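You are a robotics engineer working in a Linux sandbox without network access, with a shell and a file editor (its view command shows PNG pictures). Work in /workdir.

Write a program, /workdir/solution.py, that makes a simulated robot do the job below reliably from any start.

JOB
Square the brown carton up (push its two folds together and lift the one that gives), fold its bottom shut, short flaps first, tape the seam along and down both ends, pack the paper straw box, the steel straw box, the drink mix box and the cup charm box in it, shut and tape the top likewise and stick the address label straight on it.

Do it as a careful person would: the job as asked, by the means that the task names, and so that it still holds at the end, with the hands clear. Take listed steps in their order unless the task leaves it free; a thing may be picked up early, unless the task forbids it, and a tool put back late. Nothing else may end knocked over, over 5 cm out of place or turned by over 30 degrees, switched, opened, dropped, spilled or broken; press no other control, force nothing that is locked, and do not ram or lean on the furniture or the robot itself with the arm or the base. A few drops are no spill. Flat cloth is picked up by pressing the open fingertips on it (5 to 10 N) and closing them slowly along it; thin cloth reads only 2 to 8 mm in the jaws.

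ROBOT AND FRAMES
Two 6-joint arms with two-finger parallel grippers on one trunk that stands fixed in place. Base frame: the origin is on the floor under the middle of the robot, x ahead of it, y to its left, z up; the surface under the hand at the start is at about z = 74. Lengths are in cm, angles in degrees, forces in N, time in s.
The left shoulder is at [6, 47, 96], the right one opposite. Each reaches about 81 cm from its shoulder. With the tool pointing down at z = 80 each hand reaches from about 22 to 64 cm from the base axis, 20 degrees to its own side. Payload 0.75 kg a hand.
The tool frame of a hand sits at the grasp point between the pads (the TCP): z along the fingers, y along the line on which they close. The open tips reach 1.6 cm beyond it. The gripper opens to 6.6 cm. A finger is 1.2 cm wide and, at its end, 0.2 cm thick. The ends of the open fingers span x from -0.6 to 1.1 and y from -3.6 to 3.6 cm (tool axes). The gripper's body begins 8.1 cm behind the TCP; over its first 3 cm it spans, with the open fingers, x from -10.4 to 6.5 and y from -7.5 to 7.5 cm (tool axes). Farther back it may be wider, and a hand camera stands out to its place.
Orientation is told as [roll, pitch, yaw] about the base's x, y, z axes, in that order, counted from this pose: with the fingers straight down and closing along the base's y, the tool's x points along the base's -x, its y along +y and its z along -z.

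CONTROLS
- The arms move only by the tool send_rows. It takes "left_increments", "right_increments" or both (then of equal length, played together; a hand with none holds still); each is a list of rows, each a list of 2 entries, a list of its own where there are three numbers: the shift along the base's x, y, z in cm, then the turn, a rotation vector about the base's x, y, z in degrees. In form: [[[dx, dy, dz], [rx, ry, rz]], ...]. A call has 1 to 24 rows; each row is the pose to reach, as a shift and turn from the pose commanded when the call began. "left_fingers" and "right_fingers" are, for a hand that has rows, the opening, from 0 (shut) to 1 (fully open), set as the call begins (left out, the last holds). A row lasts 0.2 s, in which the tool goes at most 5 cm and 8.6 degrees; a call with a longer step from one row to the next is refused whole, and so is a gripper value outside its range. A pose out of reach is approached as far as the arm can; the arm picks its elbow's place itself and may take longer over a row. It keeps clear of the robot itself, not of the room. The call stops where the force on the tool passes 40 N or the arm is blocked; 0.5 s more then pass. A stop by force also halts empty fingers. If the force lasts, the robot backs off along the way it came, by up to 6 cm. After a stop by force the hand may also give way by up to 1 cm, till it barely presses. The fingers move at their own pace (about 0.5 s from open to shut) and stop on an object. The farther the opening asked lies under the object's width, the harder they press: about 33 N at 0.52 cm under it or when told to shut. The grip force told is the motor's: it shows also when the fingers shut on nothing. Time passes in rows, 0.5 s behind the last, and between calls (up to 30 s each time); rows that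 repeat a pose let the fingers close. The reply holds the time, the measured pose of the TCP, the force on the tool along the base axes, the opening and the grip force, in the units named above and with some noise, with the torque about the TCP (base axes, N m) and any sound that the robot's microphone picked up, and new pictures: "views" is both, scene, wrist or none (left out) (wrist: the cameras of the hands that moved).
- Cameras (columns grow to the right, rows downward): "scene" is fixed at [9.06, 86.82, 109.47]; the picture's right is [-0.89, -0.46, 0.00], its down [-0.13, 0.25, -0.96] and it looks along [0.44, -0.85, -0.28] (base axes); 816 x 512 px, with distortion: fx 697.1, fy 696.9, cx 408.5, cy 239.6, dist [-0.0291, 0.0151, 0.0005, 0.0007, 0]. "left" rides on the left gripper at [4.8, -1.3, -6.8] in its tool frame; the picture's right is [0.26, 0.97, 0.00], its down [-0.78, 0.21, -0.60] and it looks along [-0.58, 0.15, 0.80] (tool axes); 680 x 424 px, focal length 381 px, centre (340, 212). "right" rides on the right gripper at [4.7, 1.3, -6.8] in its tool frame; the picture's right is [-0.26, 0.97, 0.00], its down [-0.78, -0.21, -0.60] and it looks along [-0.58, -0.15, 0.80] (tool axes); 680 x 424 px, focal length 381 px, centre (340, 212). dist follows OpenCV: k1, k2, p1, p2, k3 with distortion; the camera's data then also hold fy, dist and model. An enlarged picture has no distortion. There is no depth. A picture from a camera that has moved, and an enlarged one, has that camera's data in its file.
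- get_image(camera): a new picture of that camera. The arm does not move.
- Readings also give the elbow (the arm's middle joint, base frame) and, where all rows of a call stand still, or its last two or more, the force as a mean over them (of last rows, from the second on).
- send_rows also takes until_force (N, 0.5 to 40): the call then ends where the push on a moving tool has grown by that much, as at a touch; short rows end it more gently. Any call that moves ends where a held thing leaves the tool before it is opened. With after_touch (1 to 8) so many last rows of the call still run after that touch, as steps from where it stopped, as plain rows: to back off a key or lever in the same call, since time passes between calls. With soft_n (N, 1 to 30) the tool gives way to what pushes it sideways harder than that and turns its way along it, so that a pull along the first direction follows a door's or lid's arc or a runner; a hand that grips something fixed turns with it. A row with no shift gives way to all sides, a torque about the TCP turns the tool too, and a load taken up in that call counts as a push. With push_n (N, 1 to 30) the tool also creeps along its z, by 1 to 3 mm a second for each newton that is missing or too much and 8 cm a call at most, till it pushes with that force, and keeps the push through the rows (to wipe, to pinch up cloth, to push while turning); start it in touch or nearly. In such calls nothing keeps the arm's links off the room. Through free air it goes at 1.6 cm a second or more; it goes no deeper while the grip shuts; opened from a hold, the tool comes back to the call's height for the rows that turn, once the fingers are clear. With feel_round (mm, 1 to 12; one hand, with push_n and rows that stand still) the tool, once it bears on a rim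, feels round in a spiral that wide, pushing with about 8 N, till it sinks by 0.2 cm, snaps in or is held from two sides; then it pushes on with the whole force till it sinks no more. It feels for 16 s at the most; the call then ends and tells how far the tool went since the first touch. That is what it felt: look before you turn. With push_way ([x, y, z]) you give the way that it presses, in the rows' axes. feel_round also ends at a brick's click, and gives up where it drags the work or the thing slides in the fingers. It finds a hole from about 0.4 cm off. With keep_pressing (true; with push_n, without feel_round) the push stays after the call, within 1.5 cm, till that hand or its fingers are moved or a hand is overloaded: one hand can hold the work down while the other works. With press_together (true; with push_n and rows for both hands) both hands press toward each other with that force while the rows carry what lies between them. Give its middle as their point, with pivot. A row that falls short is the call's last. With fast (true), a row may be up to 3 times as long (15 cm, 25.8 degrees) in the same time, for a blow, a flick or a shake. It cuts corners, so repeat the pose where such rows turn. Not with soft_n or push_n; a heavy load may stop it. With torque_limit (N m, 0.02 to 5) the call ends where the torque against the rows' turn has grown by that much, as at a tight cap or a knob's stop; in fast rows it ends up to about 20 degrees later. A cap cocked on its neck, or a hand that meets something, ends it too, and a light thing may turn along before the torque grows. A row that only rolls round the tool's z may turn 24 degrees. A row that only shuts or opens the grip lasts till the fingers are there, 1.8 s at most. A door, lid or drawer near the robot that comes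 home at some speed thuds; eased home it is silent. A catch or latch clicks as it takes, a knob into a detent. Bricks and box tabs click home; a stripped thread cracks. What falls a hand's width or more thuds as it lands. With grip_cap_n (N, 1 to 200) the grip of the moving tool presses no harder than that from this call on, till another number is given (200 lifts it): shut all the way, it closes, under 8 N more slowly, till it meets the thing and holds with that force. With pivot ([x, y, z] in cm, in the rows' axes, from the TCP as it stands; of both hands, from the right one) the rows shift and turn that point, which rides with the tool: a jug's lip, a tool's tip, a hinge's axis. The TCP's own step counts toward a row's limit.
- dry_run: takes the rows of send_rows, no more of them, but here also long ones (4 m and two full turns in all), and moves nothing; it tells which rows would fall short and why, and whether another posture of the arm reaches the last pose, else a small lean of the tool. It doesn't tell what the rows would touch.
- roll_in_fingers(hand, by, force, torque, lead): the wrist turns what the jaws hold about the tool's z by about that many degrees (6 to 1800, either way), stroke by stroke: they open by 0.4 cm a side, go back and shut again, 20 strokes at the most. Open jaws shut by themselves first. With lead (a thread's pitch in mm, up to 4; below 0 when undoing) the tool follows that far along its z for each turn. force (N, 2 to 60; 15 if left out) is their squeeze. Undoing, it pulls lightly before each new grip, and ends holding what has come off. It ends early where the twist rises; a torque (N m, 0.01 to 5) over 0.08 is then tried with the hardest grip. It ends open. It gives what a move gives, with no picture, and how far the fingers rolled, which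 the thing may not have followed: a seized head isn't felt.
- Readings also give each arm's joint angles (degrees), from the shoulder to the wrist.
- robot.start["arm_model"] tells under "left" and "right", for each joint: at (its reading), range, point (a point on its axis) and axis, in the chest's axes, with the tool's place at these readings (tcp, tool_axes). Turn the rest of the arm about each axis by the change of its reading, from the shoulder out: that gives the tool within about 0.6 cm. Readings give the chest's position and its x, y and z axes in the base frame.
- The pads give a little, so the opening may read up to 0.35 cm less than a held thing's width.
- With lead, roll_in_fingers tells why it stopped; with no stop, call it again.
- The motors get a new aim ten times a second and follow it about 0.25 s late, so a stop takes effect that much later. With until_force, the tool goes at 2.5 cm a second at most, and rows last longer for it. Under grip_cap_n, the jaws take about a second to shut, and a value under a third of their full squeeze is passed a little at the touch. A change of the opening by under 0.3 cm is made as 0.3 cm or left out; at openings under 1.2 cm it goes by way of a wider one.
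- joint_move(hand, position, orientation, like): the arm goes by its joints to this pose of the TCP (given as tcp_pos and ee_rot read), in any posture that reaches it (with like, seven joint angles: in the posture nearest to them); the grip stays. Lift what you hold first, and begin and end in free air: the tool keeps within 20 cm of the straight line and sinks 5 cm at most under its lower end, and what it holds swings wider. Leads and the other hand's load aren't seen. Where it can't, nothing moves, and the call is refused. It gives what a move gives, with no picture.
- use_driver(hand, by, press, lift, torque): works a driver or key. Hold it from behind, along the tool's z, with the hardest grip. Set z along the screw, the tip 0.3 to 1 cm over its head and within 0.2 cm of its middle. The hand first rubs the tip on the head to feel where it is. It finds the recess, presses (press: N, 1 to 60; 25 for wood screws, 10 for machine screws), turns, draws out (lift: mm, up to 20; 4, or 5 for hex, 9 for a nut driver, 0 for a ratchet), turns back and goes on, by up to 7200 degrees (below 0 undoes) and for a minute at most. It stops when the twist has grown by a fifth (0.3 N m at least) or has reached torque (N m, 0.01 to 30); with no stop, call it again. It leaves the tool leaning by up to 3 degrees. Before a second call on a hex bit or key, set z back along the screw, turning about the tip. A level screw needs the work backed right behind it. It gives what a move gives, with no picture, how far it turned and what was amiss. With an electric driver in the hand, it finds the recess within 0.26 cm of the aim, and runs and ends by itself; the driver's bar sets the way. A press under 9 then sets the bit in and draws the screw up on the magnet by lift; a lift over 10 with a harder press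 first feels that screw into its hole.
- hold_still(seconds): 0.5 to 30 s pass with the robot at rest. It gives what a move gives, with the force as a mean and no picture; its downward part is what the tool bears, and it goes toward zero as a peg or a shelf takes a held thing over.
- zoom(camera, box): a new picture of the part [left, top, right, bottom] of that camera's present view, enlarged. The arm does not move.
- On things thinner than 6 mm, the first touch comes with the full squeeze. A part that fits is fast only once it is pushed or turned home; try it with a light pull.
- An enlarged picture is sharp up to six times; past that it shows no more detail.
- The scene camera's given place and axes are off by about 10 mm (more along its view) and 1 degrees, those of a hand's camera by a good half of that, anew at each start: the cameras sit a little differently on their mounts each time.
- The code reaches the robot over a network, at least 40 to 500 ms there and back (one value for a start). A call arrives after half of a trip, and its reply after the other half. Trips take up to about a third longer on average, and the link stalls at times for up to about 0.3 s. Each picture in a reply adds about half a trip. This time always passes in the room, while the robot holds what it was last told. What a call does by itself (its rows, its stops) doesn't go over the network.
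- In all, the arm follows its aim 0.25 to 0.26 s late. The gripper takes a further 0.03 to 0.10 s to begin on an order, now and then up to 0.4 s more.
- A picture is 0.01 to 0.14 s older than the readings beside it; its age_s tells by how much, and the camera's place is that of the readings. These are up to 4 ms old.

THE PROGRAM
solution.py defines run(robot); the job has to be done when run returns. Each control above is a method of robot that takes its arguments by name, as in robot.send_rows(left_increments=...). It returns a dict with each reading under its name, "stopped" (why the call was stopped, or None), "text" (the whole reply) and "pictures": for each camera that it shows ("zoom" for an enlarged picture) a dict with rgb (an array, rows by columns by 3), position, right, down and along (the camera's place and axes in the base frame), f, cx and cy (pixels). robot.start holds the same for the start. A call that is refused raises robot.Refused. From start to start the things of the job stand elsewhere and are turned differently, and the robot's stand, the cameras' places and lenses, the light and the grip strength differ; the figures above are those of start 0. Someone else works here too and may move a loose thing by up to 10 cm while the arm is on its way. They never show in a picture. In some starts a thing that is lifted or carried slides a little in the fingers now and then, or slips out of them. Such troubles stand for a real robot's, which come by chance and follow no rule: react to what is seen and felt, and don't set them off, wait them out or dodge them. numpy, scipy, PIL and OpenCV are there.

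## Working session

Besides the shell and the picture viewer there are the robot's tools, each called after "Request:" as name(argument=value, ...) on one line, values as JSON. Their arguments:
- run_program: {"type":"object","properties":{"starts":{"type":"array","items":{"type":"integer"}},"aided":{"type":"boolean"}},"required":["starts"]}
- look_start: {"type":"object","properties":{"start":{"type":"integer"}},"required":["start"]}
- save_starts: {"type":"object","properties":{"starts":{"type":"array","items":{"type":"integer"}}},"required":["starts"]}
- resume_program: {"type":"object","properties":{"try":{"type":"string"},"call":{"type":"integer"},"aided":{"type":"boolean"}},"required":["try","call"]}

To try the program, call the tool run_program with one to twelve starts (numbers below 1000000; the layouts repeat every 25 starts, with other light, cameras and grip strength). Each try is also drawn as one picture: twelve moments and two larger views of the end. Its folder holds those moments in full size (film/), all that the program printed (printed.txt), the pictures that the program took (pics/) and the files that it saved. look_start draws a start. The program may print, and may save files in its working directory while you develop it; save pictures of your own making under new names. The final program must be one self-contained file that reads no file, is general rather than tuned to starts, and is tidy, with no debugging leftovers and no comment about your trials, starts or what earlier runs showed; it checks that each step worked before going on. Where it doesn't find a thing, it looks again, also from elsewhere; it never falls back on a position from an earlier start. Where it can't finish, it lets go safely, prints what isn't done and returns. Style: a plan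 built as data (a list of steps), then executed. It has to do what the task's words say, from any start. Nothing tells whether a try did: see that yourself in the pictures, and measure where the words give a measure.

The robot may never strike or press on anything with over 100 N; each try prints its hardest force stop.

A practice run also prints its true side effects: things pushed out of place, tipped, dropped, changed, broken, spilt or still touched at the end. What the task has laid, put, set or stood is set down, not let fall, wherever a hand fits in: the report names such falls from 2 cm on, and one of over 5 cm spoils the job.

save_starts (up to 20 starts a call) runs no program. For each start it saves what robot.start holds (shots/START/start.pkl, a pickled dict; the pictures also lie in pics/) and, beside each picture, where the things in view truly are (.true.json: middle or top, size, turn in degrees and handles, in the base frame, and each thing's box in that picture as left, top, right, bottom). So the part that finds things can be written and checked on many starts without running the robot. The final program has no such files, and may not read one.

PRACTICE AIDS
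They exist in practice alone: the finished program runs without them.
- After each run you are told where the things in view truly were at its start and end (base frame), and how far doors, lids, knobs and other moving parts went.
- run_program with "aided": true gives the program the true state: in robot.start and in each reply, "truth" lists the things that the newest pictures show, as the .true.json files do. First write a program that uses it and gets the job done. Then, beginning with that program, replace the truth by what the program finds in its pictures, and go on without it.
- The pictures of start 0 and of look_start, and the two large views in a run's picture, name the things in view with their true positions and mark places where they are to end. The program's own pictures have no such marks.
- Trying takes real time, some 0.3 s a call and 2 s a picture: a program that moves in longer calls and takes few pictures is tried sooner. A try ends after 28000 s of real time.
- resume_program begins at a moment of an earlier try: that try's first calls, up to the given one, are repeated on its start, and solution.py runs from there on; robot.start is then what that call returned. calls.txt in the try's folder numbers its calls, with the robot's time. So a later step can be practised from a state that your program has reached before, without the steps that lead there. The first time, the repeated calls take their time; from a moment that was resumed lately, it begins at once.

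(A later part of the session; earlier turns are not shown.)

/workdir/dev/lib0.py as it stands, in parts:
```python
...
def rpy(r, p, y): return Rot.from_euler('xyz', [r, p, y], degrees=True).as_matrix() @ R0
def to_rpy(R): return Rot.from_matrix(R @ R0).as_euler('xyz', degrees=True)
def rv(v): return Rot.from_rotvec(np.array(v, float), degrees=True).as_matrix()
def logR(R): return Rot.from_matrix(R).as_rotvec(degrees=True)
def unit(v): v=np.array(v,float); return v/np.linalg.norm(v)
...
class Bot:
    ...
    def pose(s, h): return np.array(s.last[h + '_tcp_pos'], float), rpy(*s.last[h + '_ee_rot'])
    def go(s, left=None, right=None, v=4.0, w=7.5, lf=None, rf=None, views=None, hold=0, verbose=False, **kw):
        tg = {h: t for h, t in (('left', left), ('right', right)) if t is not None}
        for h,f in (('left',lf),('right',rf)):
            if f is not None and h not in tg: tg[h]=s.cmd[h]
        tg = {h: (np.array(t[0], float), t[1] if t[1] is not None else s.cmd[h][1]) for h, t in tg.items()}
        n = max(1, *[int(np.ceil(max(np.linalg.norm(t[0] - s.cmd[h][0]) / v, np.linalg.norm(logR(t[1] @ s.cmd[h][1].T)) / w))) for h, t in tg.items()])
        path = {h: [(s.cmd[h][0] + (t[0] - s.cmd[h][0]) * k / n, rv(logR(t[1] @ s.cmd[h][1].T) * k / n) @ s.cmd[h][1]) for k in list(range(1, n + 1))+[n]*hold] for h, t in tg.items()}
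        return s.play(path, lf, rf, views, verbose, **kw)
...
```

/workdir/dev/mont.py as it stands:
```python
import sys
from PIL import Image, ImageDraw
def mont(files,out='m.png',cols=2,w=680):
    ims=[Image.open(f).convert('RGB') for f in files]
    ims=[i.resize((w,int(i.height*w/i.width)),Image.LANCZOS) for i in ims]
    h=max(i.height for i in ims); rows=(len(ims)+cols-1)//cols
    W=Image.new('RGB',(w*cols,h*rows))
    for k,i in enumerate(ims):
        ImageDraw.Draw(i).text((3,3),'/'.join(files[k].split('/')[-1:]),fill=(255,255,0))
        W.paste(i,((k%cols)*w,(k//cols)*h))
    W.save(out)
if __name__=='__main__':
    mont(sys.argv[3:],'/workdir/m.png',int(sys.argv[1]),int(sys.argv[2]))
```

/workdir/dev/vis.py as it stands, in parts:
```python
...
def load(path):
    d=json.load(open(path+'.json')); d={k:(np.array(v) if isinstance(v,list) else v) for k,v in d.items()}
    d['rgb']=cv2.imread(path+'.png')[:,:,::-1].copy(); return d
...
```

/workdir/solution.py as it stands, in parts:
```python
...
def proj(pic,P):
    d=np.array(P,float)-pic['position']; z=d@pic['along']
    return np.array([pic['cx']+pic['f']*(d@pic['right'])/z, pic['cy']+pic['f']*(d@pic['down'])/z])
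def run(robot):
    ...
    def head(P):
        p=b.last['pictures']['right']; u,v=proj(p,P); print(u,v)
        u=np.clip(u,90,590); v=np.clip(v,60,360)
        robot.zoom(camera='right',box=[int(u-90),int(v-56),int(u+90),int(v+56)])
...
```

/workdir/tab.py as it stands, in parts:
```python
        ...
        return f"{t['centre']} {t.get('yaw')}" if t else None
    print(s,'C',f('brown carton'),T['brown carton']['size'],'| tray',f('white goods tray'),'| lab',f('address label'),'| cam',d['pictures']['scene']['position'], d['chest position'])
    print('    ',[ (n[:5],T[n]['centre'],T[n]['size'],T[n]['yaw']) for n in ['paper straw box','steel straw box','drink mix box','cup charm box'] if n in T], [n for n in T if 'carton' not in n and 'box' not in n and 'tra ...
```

View /workdir/m.png

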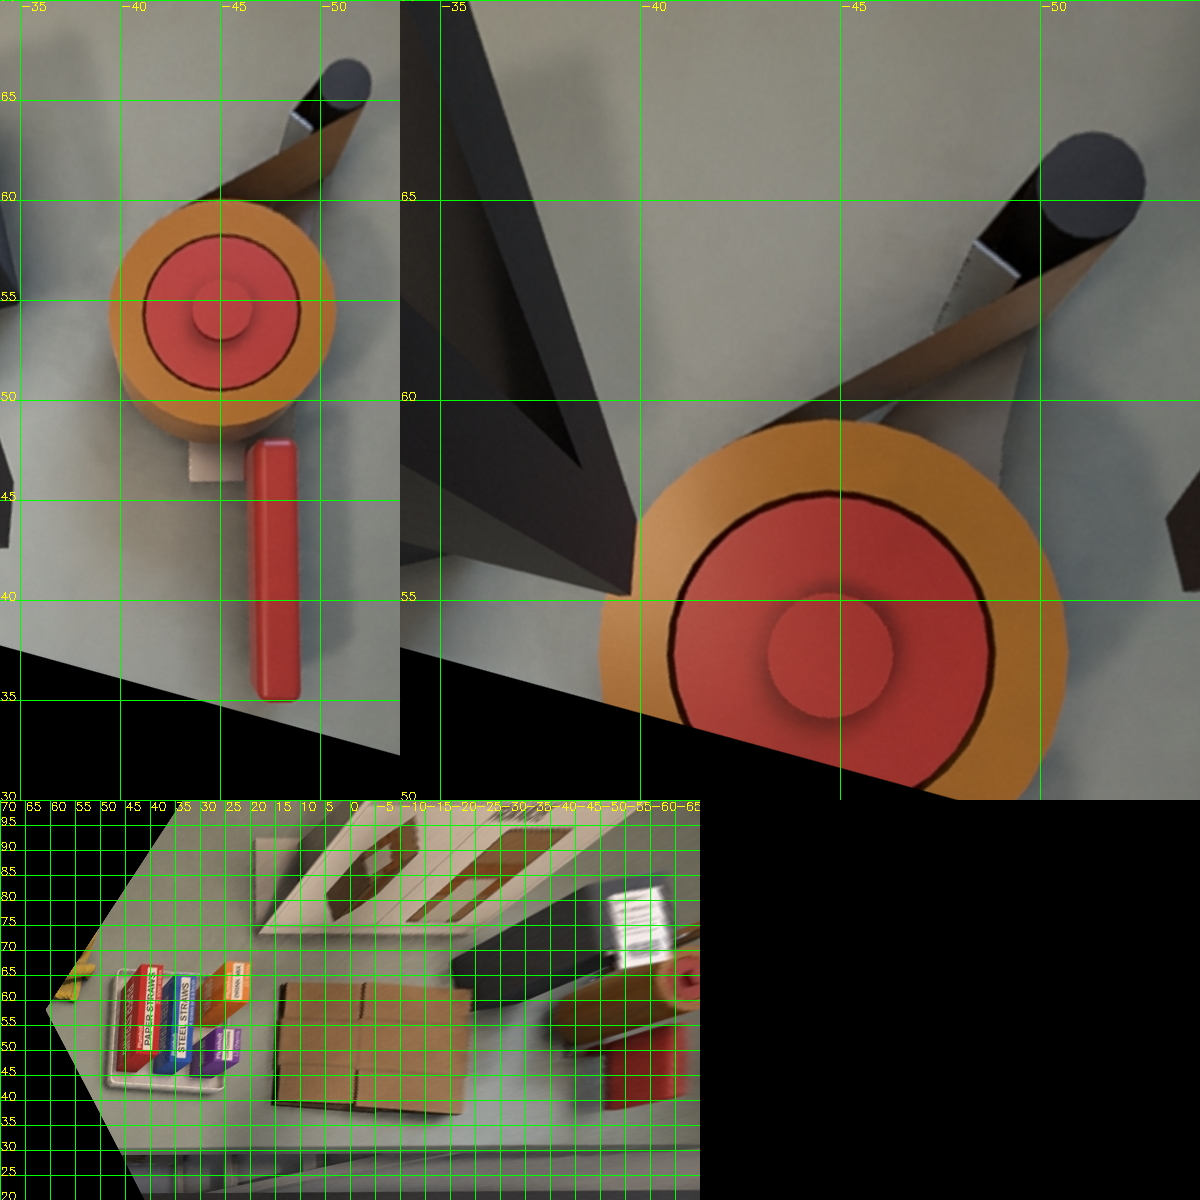

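```bash
cd /workdir; cat > dev/kin.py <<'E'
import sys,pickle; sys.path.insert(0,'/workdir/dev')
from lib0 import *
AM=pickle.load(open('/workdir/shots/0/start.pkl','rb'))['arm_model']
CH=np.array([0,0,96.])
def fk(h,q,links=False):
    m=AM[h]; R=np.eye(3); t=np.zeros(3); pts=[]; axs=[]
    for i in range(7):
        a=np.array(m['axis'][i]); p=np.array(m['point'][i])
        pts.append(R@p+t+CH); axs.append(R@a)
        if i==2: continue
        Ri=rv(unit(a)*(q[i]-m['at'][i])); t=t+R@(p-Ri@p); R=R@Ri
    P=R@np.array(m['tcp'])+t+CH; T=R@Rot.from_matrix(np.array(m['tool_axes']).T).as_matrix()
    return (P,T,np.array(pts),np.array(axs)) if links else (P,T)
def ik(h,p,R,q0=None):
    m=AM[h]; q=np.array(q0 if q0 is not None else [30,15,0,80,0,80,30],float); lo,hi=np.array(m['range']).T
    for it in range(200):
        P,T,pts,axs=fk(h,q,True)
        e=np.r_[np.array(p)-P,np.radians(logR(R@T.T))*20]
        if np.linalg.norm(e)<1e-3: break
        J=np.array([np.r_[np.cross(a,P-c),a*20] for a,c in zip(axs,pts)]).T
        d=np.degrees(J.T@np.linalg.solve(J@J.T+1.0*np.eye(6),e)); d*=min(1,10/(abs(d).max()+1e-9))
        q=np.clip(q+d,lo,hi)
    return q,np.linalg.norm(e)
if __name__=='__main__':
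    print(fk('right',[35.2, 8.5, 0.0, 126.9, -39.9, 25.5, 68.4])[0], to_rpy(fk('right',[35.2, 8.5, 0.0, 126.9, -39.9, 25.5, 68.4])[1]))
    print(fk('right',[0,0,0,90,0,0,0],True)[2],fk('left',[0,0,0,90,0,0,0],True)[2], fk('left',[0,0,0,90,0,0,0])[1], fk('left',[0,0,0,90,0,0,0])[0])
    for x in (35,40,45,50,55):
        print(x,[ (y,int(ik('left',[x,y,76],rpy(0,0,0))[1]<.1), int(ik('left',[x,y,76],rpy(-30,0,0))[1]<.1)) for y in (10,5,0,-5,-10,-15,-20)])
E
python3 dev/kin.py
```

```text
[ 41.34 -28.83  85.96] [  0.11 -29.05   0.27]
[[  6.   -47.    91.2 ]
 [  6.   -47.    96.  ]
 [  6.   -47.    96.  ]
 [ 11.95 -47.   126.  ]
 [ 31.96 -47.   126.  ]
 [ 41.96 -47.   126.  ]
 [ 52.43 -47.   125.99]] [[  6.    47.    91.2 ]
 [  6.    47.    96.  ]
 [  6.    47.    96.  ]
 [ 11.96  47.   126.  ]
 [ 31.96  47.   126.  ]
 [ 41.95  47.   126.  ]
 [ 52.43  47.   126.  ]] [[ 0.  0.  1.]
 [-0.  1.  0.]
 [-1. -0.  0.]] [ 61.93  47.   126.  ]
35 [(10, 1, 1), (5, 1, 1), (0, 1, 1), (-5, 1, 1), (-10, 0, 1), (-15, 0, 0), (-20, 0, 0)]
40 [(10, 1, 1), (5, 1, 1), (0, 1, 1), (-5, 0, 1), (-10, 0, 1), (-15, 0, 0), (-20, 0, 0)]
45 [(10, 1, 1), (5, 1, 1), (0, 0, 1), (-5, 0, 1), (-10, 0, 0), (-15, 0, 0), (-20, 0, 0)]
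50 [(10, 1, 1), (5, 0, 1), (0, 0, 1), (-5, 0, 0), (-10, 0, 0), (-15, 0, 0), (-20, 0, 0)]
55 [(10, 0, 1), (5, 0, 1), (0, 0, 0), (-5, 0, 0), (-10, 0, 0), (-15, 0, 0), (-20, 0, 0)]
```

```bash
cd /workdir; cat >> dev/lib0.py <<'E'
def proj(pic,P):
    d=np.array(P,float)-pic['position']; z=d@pic['along']
    return np.array([pic['cx']+pic['f']*(d@pic['right'])/z, pic['cy']+pic['f']*(d@pic['down'])/z])
def zoom_at(b,P,size,cam='scene'):
    p=b.scene if cam=='scene' else b.last['pictures'][cam]; u,v=proj(p,P); H,W=p['rgb'].shape[:2]
    r=min(size/2*p['f']/((np.array(P)-p['position'])@p['along']),W/2-1); rh=r*H/W
    u=np.clip(u,r,W-r); v=np.clip(v,rh,H-rh)
    o=b.r.zoom(camera=cam,box=[int(u-r),int(v-rh),int(u+r),int(v+rh)]); return o
def T(o): return {t['name'].replace('brown carton ',''):t for t in o.get('truth',[])}
def cst(o):
    t=T(o); s=' '.join(f"{''.join(w[0] for w in k.split())}={v['now']:.0f}" for k,v in sorted(t.items()) if 'now' in v)
    c=t.get('brown carton'); return s+(f" C={c['centre']} yaw={c['yaw']} tilt={c['tilt']}" if c else '')
def st(b,tag=''):
    s=f"{tag} t={b.last['time']}"
    for h in ('left','right'):
        p,R=b.pose(h); s+=f" | {h[0]} p={p} e={p-b.cmd[h][0]} er={np.round(logR(R@b.cmd[h][1].T),1)} F={np.array(b.last.get(h+'_mean force',b.last[h+'_contact_force']))} g={b.last[h+'_finger_gap']}"
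    print(s)
    for l in b.last['text'].split('\n'):
        if not l.startswith(('time','left','right','chest')): print('   >>',l[:300])
E
cat > dev/e1.py <<'E'
def run(robot):
    b=Bot(robot); b.scene=robot.start['pictures']['scene']
    b.go(left=([40,45,95],rpy(0,0,27)),hold=2); zoom_at(b,[40,45,104],50); st(b)
    b.go(left=([40,45,95],rpy(0,0,-63)),hold=2); zoom_at(b,[40,45,104],50); st(b)
    c=T(robot.start)['brown carton']; C=np.array(c['centre']); C[2]=74; Rc=rv([0,0,c['yaw']+90]); v,u,z=Rc.T
    RL=Rc@rv([-10,0,0])@rpy(0,0,-90); RR=Rc@rv([35,0,0])@rpy(0,0,90)
    def tip(P,R): return (P-1.6*R[:,2],R)
    b.go(left=tip(C+13*u+10*z,RL),right=tip(C-27*u+15*z,RR),hold=2); st(b)
    b.go(left=tip(C+13*u+2*z,RL),right=tip(C-27*u+2*z,RR),hold=2,v=2,views='both'); st(b); print(cst(b.last))
    for k in range(1,7):
        b.go(left=tip(C+13*u+(2-.5*k)*z,RL),right=tip(C-27*u+(2-.5*k)*z,RR),hold=2); st(b,k)
    zoom_at(b,C-7*u,50)
E
cat dev/lib0.py dev/e1.py > solution.py
```

```text
(no output)
```

Request:
run_program(starts=[0], aided=true)

```text
start 0: the program ran to its end; ended at 21 s after 13 calls; force stops 0; side effects: parcel label is still touched; picture: runs/006_start0/film.png
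truly, at the start (base frame, cm): brown carton middle [49.2, 4.8, 74.2], turned -95.0 degrees; paper straw box middle [52.5, 44.5, 76.0], turned -4.0 degrees; brown carton inside top [45.0, 5.1, 81.3], turned -95.0 degrees; steel straw box middle [52.0, 37.3, 75.6], turned -4.0 degrees; drink mix box middle [56.7, 29.6, 76.2], turned -4.0 degrees; cup charm box middle [46.3, 30.3, 75.9], turned -4.0 degrees; address label middle [59.3, -26.8, 81.5], turned -80.0 degrees; brown carton back bottom flap middle [39.7, -8.4, 75.1], turned to 0.0 degrees (shut 90.0, open 0.0); brown carton right bottom flap middle [39.8, -12.0, 74.4], turned to -0.0 degrees (shut 90.0, open 0.0); brown carton front bottom flap middle [40.8, 5.5, 74.2], turned to 0.0 degrees (shut 90.0, open 0.0); brown carton left bottom flap middle [41.5, 9.0, 74.8], turned to 0.0 degrees (shut 90.0, open 0.0); white goods tray middle [52.0, 37.2, 74.6], turned -94.0 degrees; brown carton back wall middle [48.0, -9.1, 75.1], turned to 178.0 degrees (shut 90.0, open 0.0); brown carton left wall middle [49.5, 8.3, 74.8], turned to 2.0 degrees (shut 90.0, open 0.0); brown carton back top flap middle [56.4, -9.9, 75.1], turned to 0.0 degrees (shut 90.0, open 0.0); brown carton front top flap middle [57.5, 4.1, 74.2], turned to 0.0 degrees (shut 90.0, open 0.0)
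truly, at the end (base frame, cm): brown carton middle [49.2, 4.8, 74.2], turned -95.0 degrees; paper straw box middle [52.5, 44.5, 76.0], turned -4.0 degrees; brown carton inside top [45.0, 5.1, 81.3], turned -95.0 degrees; steel straw box middle [52.0, 37.3, 75.6], turned -4.0 degrees; drink mix box middle [56.7, 29.6, 76.2], turned -4.0 degrees; cup charm box middle [46.3, 30.3, 75.9], turned -4.0 degrees; address label middle [59.3, -26.8, 81.5], turned -80.0 degrees; brown carton left wall middle [49.5, 8.3, 74.8], turned to 2.0 degrees (shut 90.0, open 0.0); brown carton right wall middle [47.7, -12.7, 74.4], turned to 2.0 degrees (shut 90.0, open 0.0); brown carton left bottom flap middle [41.5, 9.0, 74.8], turned to 0.0 degrees (shut 90.0, open 0.0); brown carton left top flap middle [57.5, 7.6, 74.8], turned to 0.0 degrees (shut 90.0, open 0.0); brown carton right top flap middle [55.7, -13.3, 74.4], turned to -0.0 degrees (shut 90.0, open 0.0); brown carton right bottom flap middle [39.8, -12.0, 74.4], turned to -0.0 degrees (shut 90.0, open 0.0); brown carton back wall middle [48.0, -9.1, 75.1], turned to 178.0 degrees (shut 90.0, open 0.0); label feeder middle [61.9, -26.3, 77.7], turned -80.0 degrees; brown carton front bottom flap middle [40.8, 5.5, 74.2], turned to 0.0 degrees (shut 90.0, open 0.0)
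truly, parts that move: brown carton back bottom flap turns from 90 (shut) to 0 (open) degrees: 0 at the start, 0 to 0 on the way, 0 at the end; brown carton right bottom flap turns from 90 (shut) to 0 (open) degrees: -0 at the start, -0 to -0 on the way, -0 at the end; brown carton front bottom flap turns from 90 (shut) to 0 (open) degrees: 0 at the start, 0 to 0 on the way, 0 at the end; brown carton left bottom flap turns from 90 (shut) to 0 (open) degrees: 0 at the start, 0 to 0 on the way, 0 at the end; brown carton back wall turns from 90 (shut) to 0 (open) degrees: 178 at the start, 178 to 178 on the way, 178 at the end; brown carton left wall turns from 90 (shut) to 0 (open) degrees: 2 at the start, 2 to 2 on the way, 2 at the end; brown carton back top flap turns from 90 (shut) to 0 (open) degrees: 0 at the start, 0 to 0 on the way, 0 at the end; brown carton front top flap turns from 90 (shut) to 0 (open) degrees: 0 at the start, 0 to 0 on the way, 0 at the end
 t=2.0 | l p=[39.85 44.86 95.41] e=[-0.15 -0.14  0.41] er=[ 0.1 -0.6 -0.6] F=[ 0.45 -0.62  3.3 ] g=6.6 | r p=[ 28.43  -3.99 104.29] e=[-0.04 -0.02  0.01] er=[-0.   0.1 -0. ] F=[-1.85 -2.85 -1.92] g=6.6
 t=5.8 | l p=[39.58 44.92 95.05] e=[-0.42 -0.08  0.05] er=[-1.   0.9  0.4] F=[-7.82 -0.64 -1.56] g=6.6 | r p=[ 28.43  -3.99 104.3 ] e=[-0.04 -0.02  0.02] er=[-0.   0.1 -0. ] F=[-1.07 -1.72 -1.14] g=6.6
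 t=9.8 | l p=[49.9  18.54 85.32] e=[-0.46  0.51 -0.26] er=[-0.1  1.9  0.6] F=[-10.28   5.74   0.54] g=6.6 | r p=[ 46.23 -23.24  90.43] e=[-0.54 -0.23  0.12] er=[0.1 2.  0.9] F=[-8.15 -2.48  0.58] g=6.6
 t=12.3 | l p=[50.31 18.28 77.67] e=[-0.05  0.25  0.09] er=[-0.4  1.   0.2] F=[ 0.97 -1.04  3.33] g=6.6 | r p=[ 46.53 -23.13  77.79] e=[-0.24 -0.12  0.48] er=[0.3 1.6 0.9] F=[-0.49 -0.22  4.16] g=6.6
bw=178 fbf=0 lbf=0 ltf=0 lw=2 rbf=-0 rtf=-0 rw=2 C=[49.2, 4.8, 74.2] yaw=-95.0 tilt=0
1 t=13.8 | l p=[50.3  18.26 77.27] e=[-0.06  0.23  0.19] er=[-0.4  1.   0.3] F=[ 1.49 -0.24  3.28] g=6.6 | r p=[ 46.57 -23.13  77.46] e=[-0.2  -0.12  0.65] er=[0.4 1.4 0.9] F=[0.87 0.1  3.92] g=6.6
2 t=15.1 | l p=[50.29 18.29 76.72] e=[-0.07  0.26  0.14] er=[-0.4  1.   0.3] F=[0.29 0.21 3.28] g=6.6 | r p=[ 46.52 -23.15  76.94] e=[-0.25 -0.14  0.63] er=[0.4 1.4 0.8] F=[0.4  0.1  3.86] g=6.6
3 t=16.4 | l p=[50.25 18.28 76.22] e=[-0.11  0.25  0.14] er=[-0.4  1.   0.3] F=[ 0.56 -0.52  3.49] g=6.6 | r p=[ 46.47 -23.16  76.43] e=[-0.3  -0.15  0.62] er=[0.3 1.5 0.9] F=[-0.18 -0.03  3.84] g=6.6
4 t=17.7 | l p=[50.26 18.27 75.8 ] e=[-0.1   0.24  0.22] er=[-0.4  1.   0.3] F=[-0.79  0.68  4.85] g=6.58 | r p=[ 46.44 -23.16  76.11] e=[-0.33 -0.15  0.8 ] er=[0.4 1.4 1.1] F=[-2.64 -1.21  6.94] g=6.6
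5 t=19.0 | l p=[50.3  18.27 75.78] e=[-0.06  0.24  0.7 ] er=[-0.4  0.9  0.3] F=[-5.34  3.32 10.96] g=6.54 | r p=[ 46.37 -23.19  75.62] e=[-0.4  -0.18  0.81] er=[0.5 1.6 1. ] F=[-6.78 -2.51  8.68] g=6.55
6 t=20.3 | l p=[50.34 18.26 75.75] e=[-0.02  0.23  1.17] er=[-0.5  0.8  0.4] F=[-6.01  4.25 16.08] g=6.46 | r p=[ 46.42 -23.2   75.56] e=[-0.35 -0.19  1.25] er=[0.8 1.3 1.1] F=[-9.42 -4.91 15.84] g=6.51
```

```bash
cd /workdir/runs/006_start0/pics; ls *.png; python3 ../../../dev/mont.py 2 700 $(ls *zoom.png ) $(ls *right.png | tail -1) 
```

```text
000_left.png
000_right.png
000_scene.png
002_zoom.png
005_zoom.png
007_left.png
007_right.png
007_scene.png
015_zoom.png
```

View /workdir/m.png

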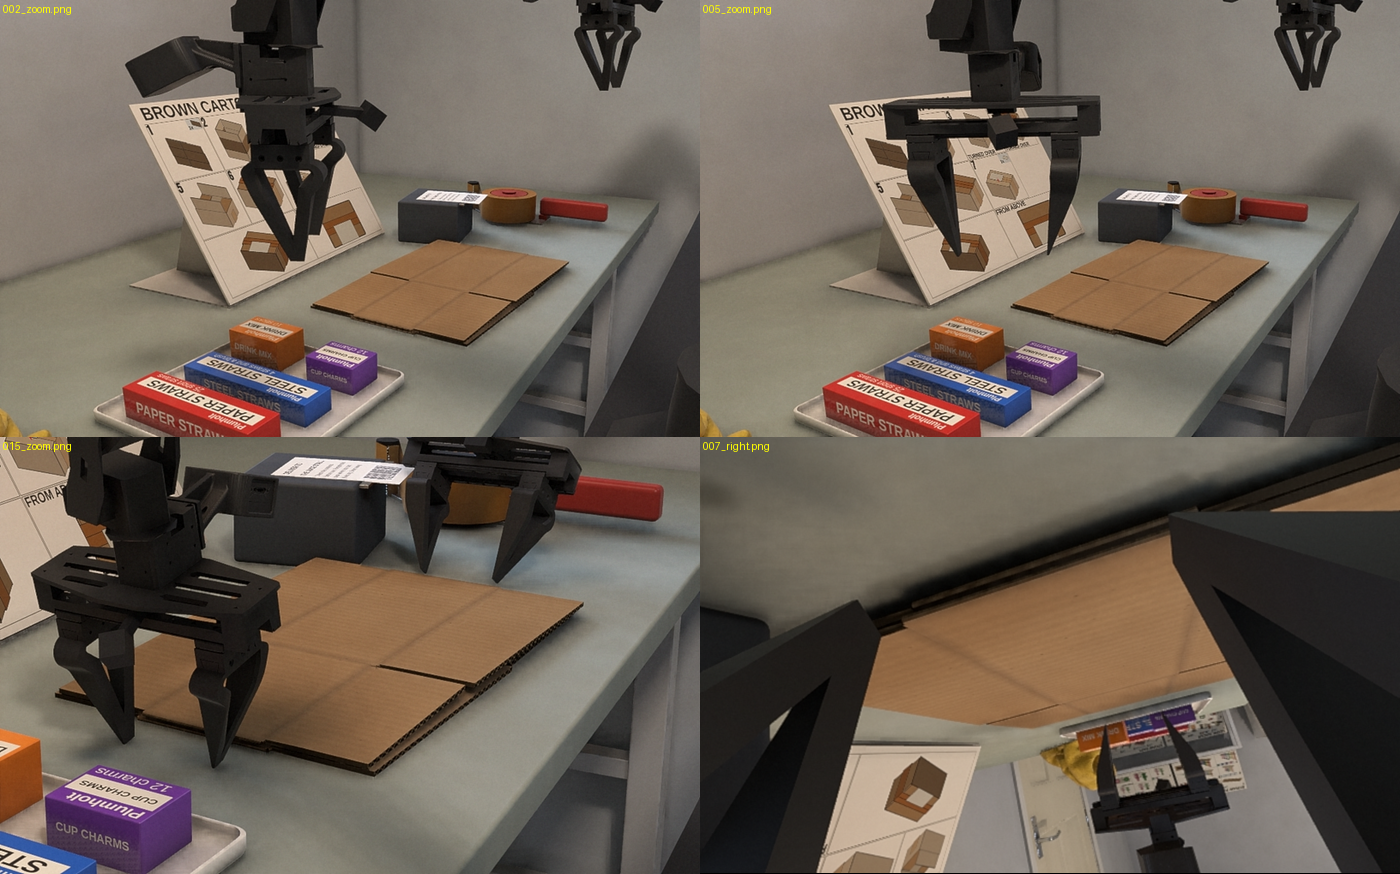

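```bash
cd /workdir; cat > dev/e1.py <<'E'
def run(robot):
    b=Bot(robot); b.scene=robot.start['pictures']['scene']
    c=T(robot.start)['brown carton']; C=np.array(c['centre']); C[2]=74; Rc=rv([0,0,c['yaw']+90]); v,u,z=Rc.T
    RL=Rc@rv([-5,0,0])@rpy(0,0,-90); RR=Rc@rv([22,0,0])@rpy(0,0,90)
    def tip(P,R): return (P-1.6*R[:,2],R)
    b.go(left=tip(C+13*u+10*z,RL),right=tip(C-26.5*u+15*z,RR),hold=2,lf=.8,rf=.8)
    b.go(left=tip(C+13*u+.1*z,RL),right=tip(C-26.5*u-.3*z,RR),hold=2,v=2); st(b)
    b.go(left=tip(C+11*u+.1*z,RL),right=tip(C-25*u-.3*z,RR),hold=2,v=1); st(b)
    for k in range(1,6):
        b.go(right=tip(C-(25-.5*k)*u-.3*z,RR),hold=2); st(b,k); print(cst(zoom_at(b,C-7*u,50)))
    for a in (5,10,20,35,50,70,90,100):
        A=np.radians(a)
        b.go(right=tip(C-(10.5+12.5*np.cos(A))*u+(12.5*np.sin(A)-.3)*z,RR),hold=2,v=1); st(b,a); print(cst(zoom_at(b,C-7*u+5*z,50)))
E
cat dev/lib0.py dev/e1.py > solution.py
```

```text
(no output)
```

Request:
run_program(starts=[0], aided=true)

```text
start 0: the program ran to its end; ended at 32 s after 29 calls; force stops 0; side effects: none; picture: runs/007_start0/film.png
truly, at the start (base frame, cm): brown carton middle [49.2, 4.8, 74.2], turned -95.0 degrees; paper straw box middle [52.5, 44.5, 76.0], turned -4.0 degrees; brown carton inside top [45.0, 5.1, 81.3], turned -95.0 degrees; steel straw box middle [52.0, 37.3, 75.6], turned -4.0 degrees; drink mix box middle [56.7, 29.6, 76.2], turned -4.0 degrees; cup charm box middle [46.3, 30.3, 75.9], turned -4.0 degrees; address label middle [59.3, -26.8, 81.5], turned -80.0 degrees; brown carton back bottom flap middle [39.7, -8.4, 75.1], turned to 0.0 degrees (shut 90.0, open 0.0); brown carton right bottom flap middle [39.8, -12.0, 74.4], turned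 to -0.0 degrees (shut 90.0, open 0.0); brown carton front bottom flap middle [40.8, 5.5, 74.2], turned to 0.0 degrees (shut 90.0, open 0.0); brown carton left bottom flap middle [41.5, 9.0, 74.8], turned to 0.0 degrees (shut 90.0, open 0.0); white goods tray middle [52.0, 37.2, 74.6], turned -94.0 degrees; brown carton back wall middle [48.0, -9.1, 75.1], turned to 178.0 degrees (shut 90.0, open 0.0); brown carton left wall middle [49.5, 8.3, 74.8], turned to 2.0 degrees (shut 90.0, open 0.0); brown carton back top flap middle [56.4, -9.9, 75.1], turned to 0.0 degrees (shut 90.0, open 0.0); brown carton front top flap middle [57.5, 4.1, 74.2], turned to 0.0 degrees (shut 90.0, open 0.0)
truly, at the end (base frame, cm): brown carton middle [49.6, 5.9, 74.2], turned -97.0 degrees; paper straw box middle [52.5, 44.5, 76.0], turned -4.0 degrees; brown carton inside top [45.4, 6.4, 81.3], turned -97.0 degrees; steel straw box middle [52.0, 37.3, 75.6], turned -4.0 degrees; drink mix box middle [56.7, 29.6, 76.2], turned -4.0 degrees; cup charm box middle [46.3, 30.3, 75.9], turned -4.0 degrees; address label middle [59.3, -26.8, 81.5], turned -80.0 degrees; brown carton left wall middle [50.1, 9.4, 74.8], turned to 2.0 degrees (shut 90.0, open 0.0); brown carton left bottom flap middle [42.1, 10.4, 74.8], turned to 0.0 degrees (shut 90.0, open 0.0); brown carton left top flap middle [58.0, 8.4, 74.8], turned to 0.0 degrees (shut 90.0, open 0.0); brown carton back wall middle [47.9, -8.0, 75.1], turned to 178.0 degrees (shut 90.0, open 0.0); brown carton front bottom flap middle [41.3, 7.0, 74.2], turned to 0.0 degrees (shut 90.0, open 0.0); brown carton front top flap middle [57.9, 4.9, 74.2], turned to 0.0 degrees (shut 90.0, open 0.0); brown carton back top flap middle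 [56.2, -9.0, 75.1], turned to 0.0 degrees (shut 90.0, open 0.0); brown carton back bottom flap middle [39.6, -6.9, 75.1], turned to 0.0 degrees (shut 90.0, open 0.0); brown carton right bottom flap middle [39.5, -10.5, 74.4], turned to -0.0 degrees (shut 90.0, open 0.0)
truly, parts that move: brown carton back bottom flap turns from 90 (shut) to 0 (open) degrees: 0 at the start, 0 to 0 on the way, 0 at the end; brown carton right bottom flap turns from 90 (shut) to 0 (open) degrees: -0 at the start, -0 to -0 on the way, -0 at the end; brown carton front bottom flap turns from 90 (shut) to 0 (open) degrees: 0 at the start, 0 to 0 on the way, 0 at the end; brown carton left bottom flap turns from 90 (shut) to 0 (open) degrees: 0 at the start, 0 to 0 on the way, 0 at the end; brown carton back wall turns from 90 (shut) to 0 (open) degrees: 178 at the start, 178 to 178 on the way, 178 at the end; brown carton left wall turns from 90 (shut) to 0 (open) degrees: 2 at the start, 2 to 2 on the way, 2 at the end; brown carton back top flap turns from 90 (shut) to 0 (open) degrees: 0 at the start, 0 to 0 on the way, 0 at the end; brown carton front top flap turns from 90 (shut) to 0 (open) degrees: 0 at the start, 0 to 0 on the way, 0 at the end
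 1.8 -0.3] F=[-8.21 -7.97  5.57] g=5.29
bbf=0 btf=0 bw=178 fbf=0 ftf=0 lbf=0 ltf=0 lw=2 rbf=-0 C=[49.6, 5.8, 74.2] yaw=-97.0 tilt=0
5 t=17.3 | l p=[50.51 17.11 75.76] e=[0.34 1.21 0.07] er=[-0.1  1.2  0.9] F=[-5.79  6.59  5.8 ] g=5.29 | r p=[ 46.83 -19.37  75.7 ] e=[-0.32 -0.71 -0.57] er=[-0.1  2.5  0.3] F=[ 8.07  2.6  -5.49] g=5.29
bbf=0 btf=0 bw=178 fbf=0 ftf=0 lbf=0 ltf=0 lw=2 rbf=-0 C=[49.6, 5.8, 74.2] yaw=-97.0 tilt=0
10 t=19.0 | l p=[50.52 17.09 75.76] e=[0.35 1.19 0.07] er=[-0.1  1.2  0.9] F=[-5.5   6.69  5.66] g=5.29 | r p=[ 46.48 -19.13  76.58] e=[-0.68 -0.61 -0.77] er=[-0.2  3.   0.5] F=[ 5.61  1.71 -6.59] g=5.29
bbf=0 btf=0 bw=178 fbf=0 ftf=0 lbf=0 ltf=0 lw=2 rbf=-0 C=[49.6, 5.9, 74.2] yaw=-97.0 tilt=0
20 t=21.0 | l p=[50.52 17.08 75.76] e=[0.35 1.18 0.07] er=[-0.1  1.2  0.9] F=[-4.75  6.35  5.89] g=5.29 | r p=[ 46.39 -18.77  78.42] e=[-0.82 -0.81 -1.04] er=[-0.4  3.4  0.4] F=[ 0.34 -1.12 -6.46] g=5.29
bbf=0 btf=0 bw=178 fbf=0 ftf=0 lbf=0 ltf=0 lw=2 rbf=-0 C=[49.6, 5.9, 74.2] yaw=-97.0 tilt=0
35 t=23.2 | l p=[50.52 17.07 75.76] e=[0.35 1.17 0.07] er=[-0.1  1.2  0.9] F=[-4.68  5.74  6.14] g=5.29 | r p=[ 46.59 -17.14  81.21] e=[-0.75 -0.68 -1.14] er=[-0.6  3.4  0.5] F=[ 0.15 -0.5  -6.29] g=5.29
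bbf=0 btf=0 bw=178 fbf=0 ftf=0 lbf=0 ltf=0 lw=2 rbf=-0 C=[49.6, 5.9, 74.2] yaw=-97.0 tilt=0
50 t=25.3 | l p=[50.52 17.06 75.76] e=[0.35 1.16 0.07] er=[-0.1  1.2  0.9] F=[-3.96  5.79  5.63] g=5.28 | r p=[ 46.82 -14.96  83.54] e=[-0.71 -0.7  -1.22] er=[-0.7  3.4  0.6] F=[ 0.62 -0.32 -6.08] g=5.29
bbf=0 btf=0 bw=178 fbf=0 ftf=0 lbf=0 ltf=0 lw=2 rbf=-0 C=[49.6, 5.9, 74.2] yaw=-97.0 tilt=0
70 t=27.7 | l p=[50.53 17.06 75.76] e=[0.36 1.16 0.07] er=[-0.1  1.2  0.9] F=[-3.54  5.5   5.95] g=5.28 | r p=[ 47.52 -11.04  86.95] e=[-0.34 -0.52  0.02] er=[-0.   2.1  0.6] F=[-9.98 -7.33  0.37] g=5.29
bbf=0 btf=0 bw=178 fbf=0 ftf=0 lbf=0 ltf=0 lw=2 rbf=-0 C=[49.6, 5.9, 74.2] yaw=-97.0 tilt=0
90 t=30.0 | l p=[50.53 17.05 75.76] e=[0.36 1.15 0.07] er=[-0.1  1.2  0.9] F=[-2.86  5.4   5.9 ] g=5.28 | r p=[47.92 -6.81 87.64] e=[-0.31 -0.55 -0.04] er=[-0.1  2.2  0.6] F=[-10.06  -8.17   0.25] g=5.29
bbf=0 btf=0 bw=178 fbf=0 ftf=0 lbf=0 ltf=0 lw=2 rbf=-0 C=[49.6, 5.9, 74.2] yaw=-97.0 tilt=0
100 t=32.0 | l p=[50.53 17.05 75.76] e=[0.36 1.15 0.07] er=[-0.1  1.2  0.9] F=[-2.63  5.32  5.71] g=5.28 | r p=[48.15 -4.63 87.45] e=[-0.27 -0.54 -0.04] er=[-0.2  2.2  0.6] F=[-12.09 -10.57   0.13] g=5.29
bbf=0 btf=0 bw=178 fbf=0 ftf=0 lbf=0 ltf=0 lw=2 rbf=-0 C=[49.6, 5.9, 74.2] yaw=-97.0 tilt=0
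```

```bash
cd /workdir; head -14 runs/007_start0/printed.txt | grep t= ; cat > dev/e1.py <<'E'
def run(robot):
    b=Bot(robot); b.scene=robot.start['pictures']['scene']
    c=T(robot.start)['brown carton']; C=np.array(c['centre']); C[2]=74; Rc=rv([0,0,c['yaw']+90]); v,u,z=Rc.T
    RL=Rc@rv([-5,0,0])@rpy(0,0,-90); RR=Rc@rv([22,0,0])@rpy(0,0,90)
    def tip(P,R): return (P-1.6*R[:,2],R)
    b.go(left=tip(C+13*u+10*z,RL),right=tip(C-26.5*u+15*z,RR),hold=2,lf=.8,rf=.8)
    b.go(left=tip(C+13*u+.1*z,RL),right=tip(C-26.5*u-.3*z,RR),hold=2,v=2)
    b.go(left=tip(C+10*u+.1*z,RL),right=tip(C-24*u-.3*z,RR),hold=2,v=1); st(b)
    for k in range(1,5):
        b.go(left=tip(C+(10-.5*k)*u+.1*z,RL),right=tip(C-(24-.5*k)*u-.3*z,RR),hold=2); st(b,k); print(cst(zoom_at(b,C-7*u,50)))
    for a in (5,10,20,35,50,70,90,100):
        A=np.radians(a)
        b.go(right=tip(C-(10.5+11.5*np.cos(A))*u+(12.5*np.sin(A)-.3)*z,RR),hold=2,v=1); st(b,a); print(cst(zoom_at(b,C-7*u+5*z,50)))
E
cat dev/lib0.py dev/e1.py > solution.py
```

```text
 t=6.3 | l p=[50.33 18.19 75.78] e=[-0.02  0.3   0.09] er=[-0.4  1.1  0.4] F=[ 0.86 -0.38  3.65] g=5.29 | r p=[ 46.52 -22.29  75.86] e=[-0.32 -0.09  0.68] er=[0.5 1.7 0.6] F=[1.08 1.07 3.47] g=5.29
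 t=8.0 | l p=[50.53 17.34 75.78] e=[0.36 1.44 0.09] er=[-0.   1.3  1.1] F=[-9.8  10.23  6.26] g=5.29 | r p=[ 46.78 -21.67  75.7 ] e=[-0.19 -0.97  0.52] er=[0.3 1.9 0.1] F=[-8.   -6.13  4.36] g=5.29
1 t=9.3 | l p=[50.49 17.28 75.79] e=[0.32 1.38 0.1 ] er=[0.  1.3 1. ] F=[-8.83  9.02  6.23] g=5.29 | r p=[ 46.86 -21.24  75.7 ] e=[-0.15 -1.04  0.52] er=[ 0.3  1.8 -0.1] F=[-8.04 -6.53  5.54] g=5.29
bbf=0 btf=0 bw=178 fbf=0 ftf=0 lbf=0 ltf=0 lw=2 rbf=-0 C=[49.2, 4.8, 74.2] yaw=-95.0 tilt=0
2 t=10.9 | l p=[50.49 17.23 75.78] e=[0.32 1.33 0.09] er=[-0.1  1.3  1. ] F=[-7.94  8.49  5.71] g=5.29 | r p=[ 46.98 -20.76  75.68] e=[-0.08 -1.05  0.5 ] er=[ 0.3  1.8 -0.1] F=[-8.44 -7.05  5.77] g=5.29
bbf=0 btf=0 bw=178 fbf=0 ftf=0 lbf=0 ltf=0 lw=2 rbf=-0 C=[49.2, 4.8, 74.2] yaw=-95.0 tilt=0
3 t=12.4 | l p=[50.51 17.19 75.75] e=[0.34 1.29 0.06] er=[-0.1  1.3  1. ] F=[-7.34  7.79  5.97] g=5.29 | r p=[ 47.05 -20.36  75.68] e=[-0.05 -1.15  0.5 ] er=[ 0.3  1.8 -0.1] F=[-8.19 -7.13  5.89] g=5.29
bbf=0 btf=0 bw=178 fbf=0 ftf=0 lbf=0 ltf=0 lw=2 rbf=-0 C=[49.3, 5.0, 74.2] yaw=-95.0 tilt=0
4 t=14.0 | l p=[50.51 17.16 75.75] e=[0.34 1.26 0.06] er=[-0.1  1.3  1. ] F=[-6.85  7.23  5.93] g=5.29 | r p=[ 47.17 -19.97  75.68] e=[ 0.03 -1.26  0.5 ] er=[ 0.2  1.8 -0.3] F=[-8.45 -7.89  5.84] g=5.29
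bbf=0 btf=0 bw=178 fbf=0 ftf=0 lbf=0 ltf=0 lw=2 rbf=-0 C=[49.4, 5.3, 74.2] yaw=-96.0 tilt=0
5 t=15.5 | l p=[50.51 17.14 75.75] e=[0.34 1.24 0.06] er=[-0.1  1.2  0.9] F=[-6.14  6.85  5.52] g=5.29 | r p=[ 47.18 -19.52  75.67] e=[-0.01 -1.31  0.49] er=[ 0.2  1.8 -0.3] F=[-8.21 -7.97  5.57] g=5.29
bbf=0 btf=0 bw=178 fbf=0 ftf=0 lbf=0 ltf=0 lw=2 rbf=-0 C=[49.6, 5.8, 74.2] yaw=-97.0 tilt=0
5 t=17.3 | l p=[50.51 17.11 75.76] e=[0.34 1.21 0.07] er=[-0.1  1.2  0.9] F=[-5.79  6.59  5.8 ] g=5.29 | r p=[ 46.83 -19.37  75.7 ] e=[-0.32 -0.71 -0.57] er=[-0.1  2.5  0.3] F=[ 8.07  2.6  -5.49] g=5.29
bbf=0 btf=0 bw=178 fbf=0 ftf=0 lbf=0 ltf=0 lw=2 rbf=-0 C=[49.6, 5.8, 74.2] yaw=-97.0 tilt=0
```

Request:
run_program(starts=[0], aided=true)

```text
start 0: the program ran to its end; ended at 31 s after 27 calls; force stops 0; side effects: parcel right is still touched; parcel back is still touched; parcel left is still touched; picture: runs/008_start0/film.png
truly, at the start (base frame, cm): brown carton middle [49.2, 4.8, 74.2], turned -95.0 degrees; paper straw box middle [52.5, 44.5, 76.0], turned -4.0 degrees; brown carton inside top [45.0, 5.1, 81.3], turned -95.0 degrees; steel straw box middle [52.0, 37.3, 75.6], turned -4.0 degrees; drink mix box middle [56.7, 29.6, 76.2], turned -4.0 degrees; cup charm box middle [46.3, 30.3, 75.9], turned -4.0 degrees; address label middle [59.3, -26.8, 81.5], turned -80.0 degrees; brown carton back bottom flap middle [39.7, -8.4, 75.1], turned to 0.0 degrees (shut 90.0, open 0.0); brown carton right bottom flap middle [39.8, -12.0, 74.4], turned to -0.0 degrees (shut 90.0, open 0.0); brown carton front bottom flap middle [40.8, 5.5, 74.2], turned to 0.0 degrees (shut 90.0, open 0.0); brown carton left bottom flap middle [41.5, 9.0, 74.8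], turned to 0.0 degrees (shut 90.0, open 0.0); white goods tray middle [52.0, 37.2, 74.6], turned -94.0 degrees; brown carton back wall middle [48.0, -9.1, 75.1], turned to 178.0 degrees (shut 90.0, open 0.0); brown carton left wall middle [49.5, 8.3, 74.8], turned to 2.0 degrees (shut 90.0, open 0.0); brown carton back top flap middle [56.4, -9.9, 75.1], turned to 0.0 degrees (shut 90.0, open 0.0); brown carton front top flap middle [57.5, 4.1, 74.2], turned to 0.0 degrees (shut 90.0, open 0.0)
truly, at the end (base frame, cm): brown carton middle [52.7, 7.3, 74.2], turned -91.0 degrees; paper straw box middle [52.5, 44.5, 76.0], turned -4.0 degrees; steel straw box middle [52.0, 37.3, 75.6], turned -4.0 degrees; drink mix box middle [56.7, 29.6, 76.2], turned -4.0 degrees; cup charm box middle [46.3, 30.3, 75.9], turned -4.0 degrees; address label middle [59.3, -26.8, 81.5], turned -80.0 degrees; brown carton left wall middle [52.8, 13.8, 80.1], turned to 53.0 degrees (shut 90.0, open 0.0); brown carton right wall middle [52.5, -7.5, 80.0], turned to 53.0 degrees (shut 90.0, open 0.0); brown carton left top flap middle [60.8, 13.7, 80.1], turned to 0.0 degrees (shut 90.0, open 0.0); brown carton left bottom flap middle [44.8, 13.9, 80.1], turned to -0.0 degrees (shut 90.0, open 0.0); brown carton right top flap middle [60.5, -7.6, 80.0], turned to -0.0 degrees (shut 90.0, open 0.0); brown carton back wall middle [52.6, -1.0, 85.9], turned to 127.0 degrees (shut 90.0, open 0.0); brown carton right bottom flap middle [44.5, -7.4, 80.0], turned to -0.0 degrees (shut 90.0, open 0.0); brown carton front top flap middle [61.1, 7.2, 74.2], turned to 0.1 degrees (shut 90.0, open 0.0); brown carton back top flap middle [61.0, -1.1, 85.9], turned to 0.0 degrees (shut 90.0, open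 0.0); brown carton front bottom flap middle [44.3, 7.4, 74.3], turned to 0.1 degrees (shut 90.0, open 0.0)
truly, parts that move: brown carton back bottom flap turns from 90 (shut) to 0 (open) degrees: 0 at the start, 0 to 0 on the way, -0 at the end; brown carton right bottom flap turns from 90 (shut) to 0 (open) degrees: -0 at the start, -0 to -0 on the way, -0 at the end; brown carton front bottom flap turns from 90 (shut) to 0 (open) degrees: 0 at the start, 0 to 0.1 on the way, 0.1 at the end; brown carton left bottom flap turns from 90 (shut) to 0 (open) degrees: 0 at the start, 0 to 0 on the way, -0 at the end; brown carton back wall turns from 90 (shut) to 0 (open) degrees: 178 at the start, 125.4 to 178 on the way, 127 at the end; brown carton left wall turns from 90 (shut) to 0 (open) degrees: 2 at the start, 2 to 54.6 on the way, 53 at the end; brown carton back top flap turns from 90 (shut) to 0 (open) degrees: 0 at the start, 0 to 0 on the way, 0 at the end; brown carton front top flap turns from 90 (shut) to 0 (open) degrees: 0 at the start, 0 to 0.1 on the way, 0.1 at the end
.53] er=[-1.2  2.5 -0.4] F=[ -7.68 -12.88   0.54] g=5.29
bbf=0 btf=0 bw=178 fbf=0 ftf=0 lbf=0 ltf=0 lw=2 rbf=-0 C=[49.6, 5.0, 74.2] yaw=-95.0 tilt=0
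10 t=17.7 | l p=[50.79 15.74 75.79] e=[0.88 2.83 0.1 ] er=[1.  1.8 1.3] F=[-13.48  17.57  11.41] g=5.21 | r p=[ 47.12 -20.32  75.84] e=[-0.13 -2.78 -1.51] er=[-1.6  3.4 -0.6] F=[-1.76 -9.17 -6.27] g=5.29
bbf=0 btf=0 bw=178 fbf=0 ftf=0 lbf=0 ltf=0 lw=2 rbf=-0 C=[49.5, 4.9, 74.2] yaw=-96.0 tilt=0
20 t=19.6 | l p=[50.81 15.73 75.78] e=[0.9  2.82 0.09] er=[1.  1.8 1.3] F=[-12.83  17.02  11.35] g=5.19 | r p=[ 47.39 -20.27  77.79] e=[ 0.1  -3.25 -1.67] er=[-1.9  3.6 -0.9] F=[ -1.01 -10.62  -6.65] g=5.29
bbf=0 btf=0 bw=178 fbf=0 ftf=0 lbf=0 ltf=0 lw=2 rbf=-0 C=[49.6, 4.9, 74.8] yaw=-95.0 tilt=4
35 t=21.8 | l p=[50.83 15.77 75.74] e=[0.92 2.86 0.05] er=[1.  1.8 1.3] F=[-11.93  16.51  11.09] g=5.17 | r p=[ 48.31 -20.07  80.63] e=[ 0.9  -4.43 -1.72] er=[-2.5  3.5 -1.8] F=[ -1.48 -15.74  -4.97] g=5.29
bbf=0 btf=0 bw=178 fbf=-0 ftf=0 lbf=0 ltf=0 lw=2 rbf=-0 C=[49.7, 5.0, 75.7] yaw=-95.0 tilt=8
50 t=23.9 | l p=[50.94 15.85 75.76] e=[1.03 2.94 0.07] er=[1.2 1.7 1.9] F=[-10.72  15.28  10.77] g=5.22 | r p=[ 49.04 -17.25  84.25] e=[ 1.45 -3.63 -0.51] er=[-1.8  2.1 -1.6] F=[ -2.45 -14.89   1.67] g=5.29
btf=0 bw=139 fbf=0 ftf=0 lbf=-0 ltf=0 lw=41 rbf=-0 rw=41 C=[49.9, 4.8, 74.2] yaw=-95.0 tilt=0
70 t=26.3 | l p=[51.37 16.08 75.78] e=[1.46 3.17 0.09] er=[0.6 1.5 2.6] F=[-8.63 16.11  9.18] g=5.33 | r p=[ 50.   -14.73  86.47] e=[ 2.11 -4.55 -0.46] er=[-2.2  1.9 -2.3] F=[-13.19 -22.83   2.19] g=5.29
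btf=0 bw=126 ftf=0 lbf=-0 ltf=0 lw=54 rbf=-0 rtf=-0 rw=54 C=[50.4, 5.0, 74.2] yaw=-94.0 tilt=0
90 t=28.6 | l p=[52.57 17.63 75.86] e=[2.66 4.72 0.17] er=[0.4 1.1 4.4] F=[-4.73 19.5   9.36] g=5.33 | r p=[ 52.05 -13.17  86.59] e=[ 3.82 -6.91 -1.09] er=[-3.6  2.  -4. ] F=[-15.64 -31.53   0.72] g=5.26
btf=0 bw=125 ftf=0 lbf=-0 ltf=0 lw=55 rbf=-0 rtf=-0 rw=55 C=[51.9, 6.5, 74.2] yaw=-92.0 tilt=0
STOPPED stopped in row 4 (right hand): the arm was blocked (hand on something outside); the commanded pose is now the measured one
100 t=30.4 | l p=[53.1  18.42 75.83] e=[3.19 5.51 0.14] er=[0.5 0.9 5.5] F=[ 8.2 -3.5  1. ] g=5.29 | r p=[ 53.32 -12.74  86.63] e=[0. 0. 0.] er=[0. 0. 0.] F=[-3.9 -4.1 -0.9] g=5.29
   >> stops so far: 1
   >> stopped in row 4 (right hand): the arm was blocked (hand on something outside); the commanded pose is now the measured one
btf=0 bw=127 fbf=0 ftf=0 lbf=-0 ltf=0 lw=53 rbf=-0 rw=53 C=[52.7, 7.3, 74.2] yaw=-91.0 tilt=0
```

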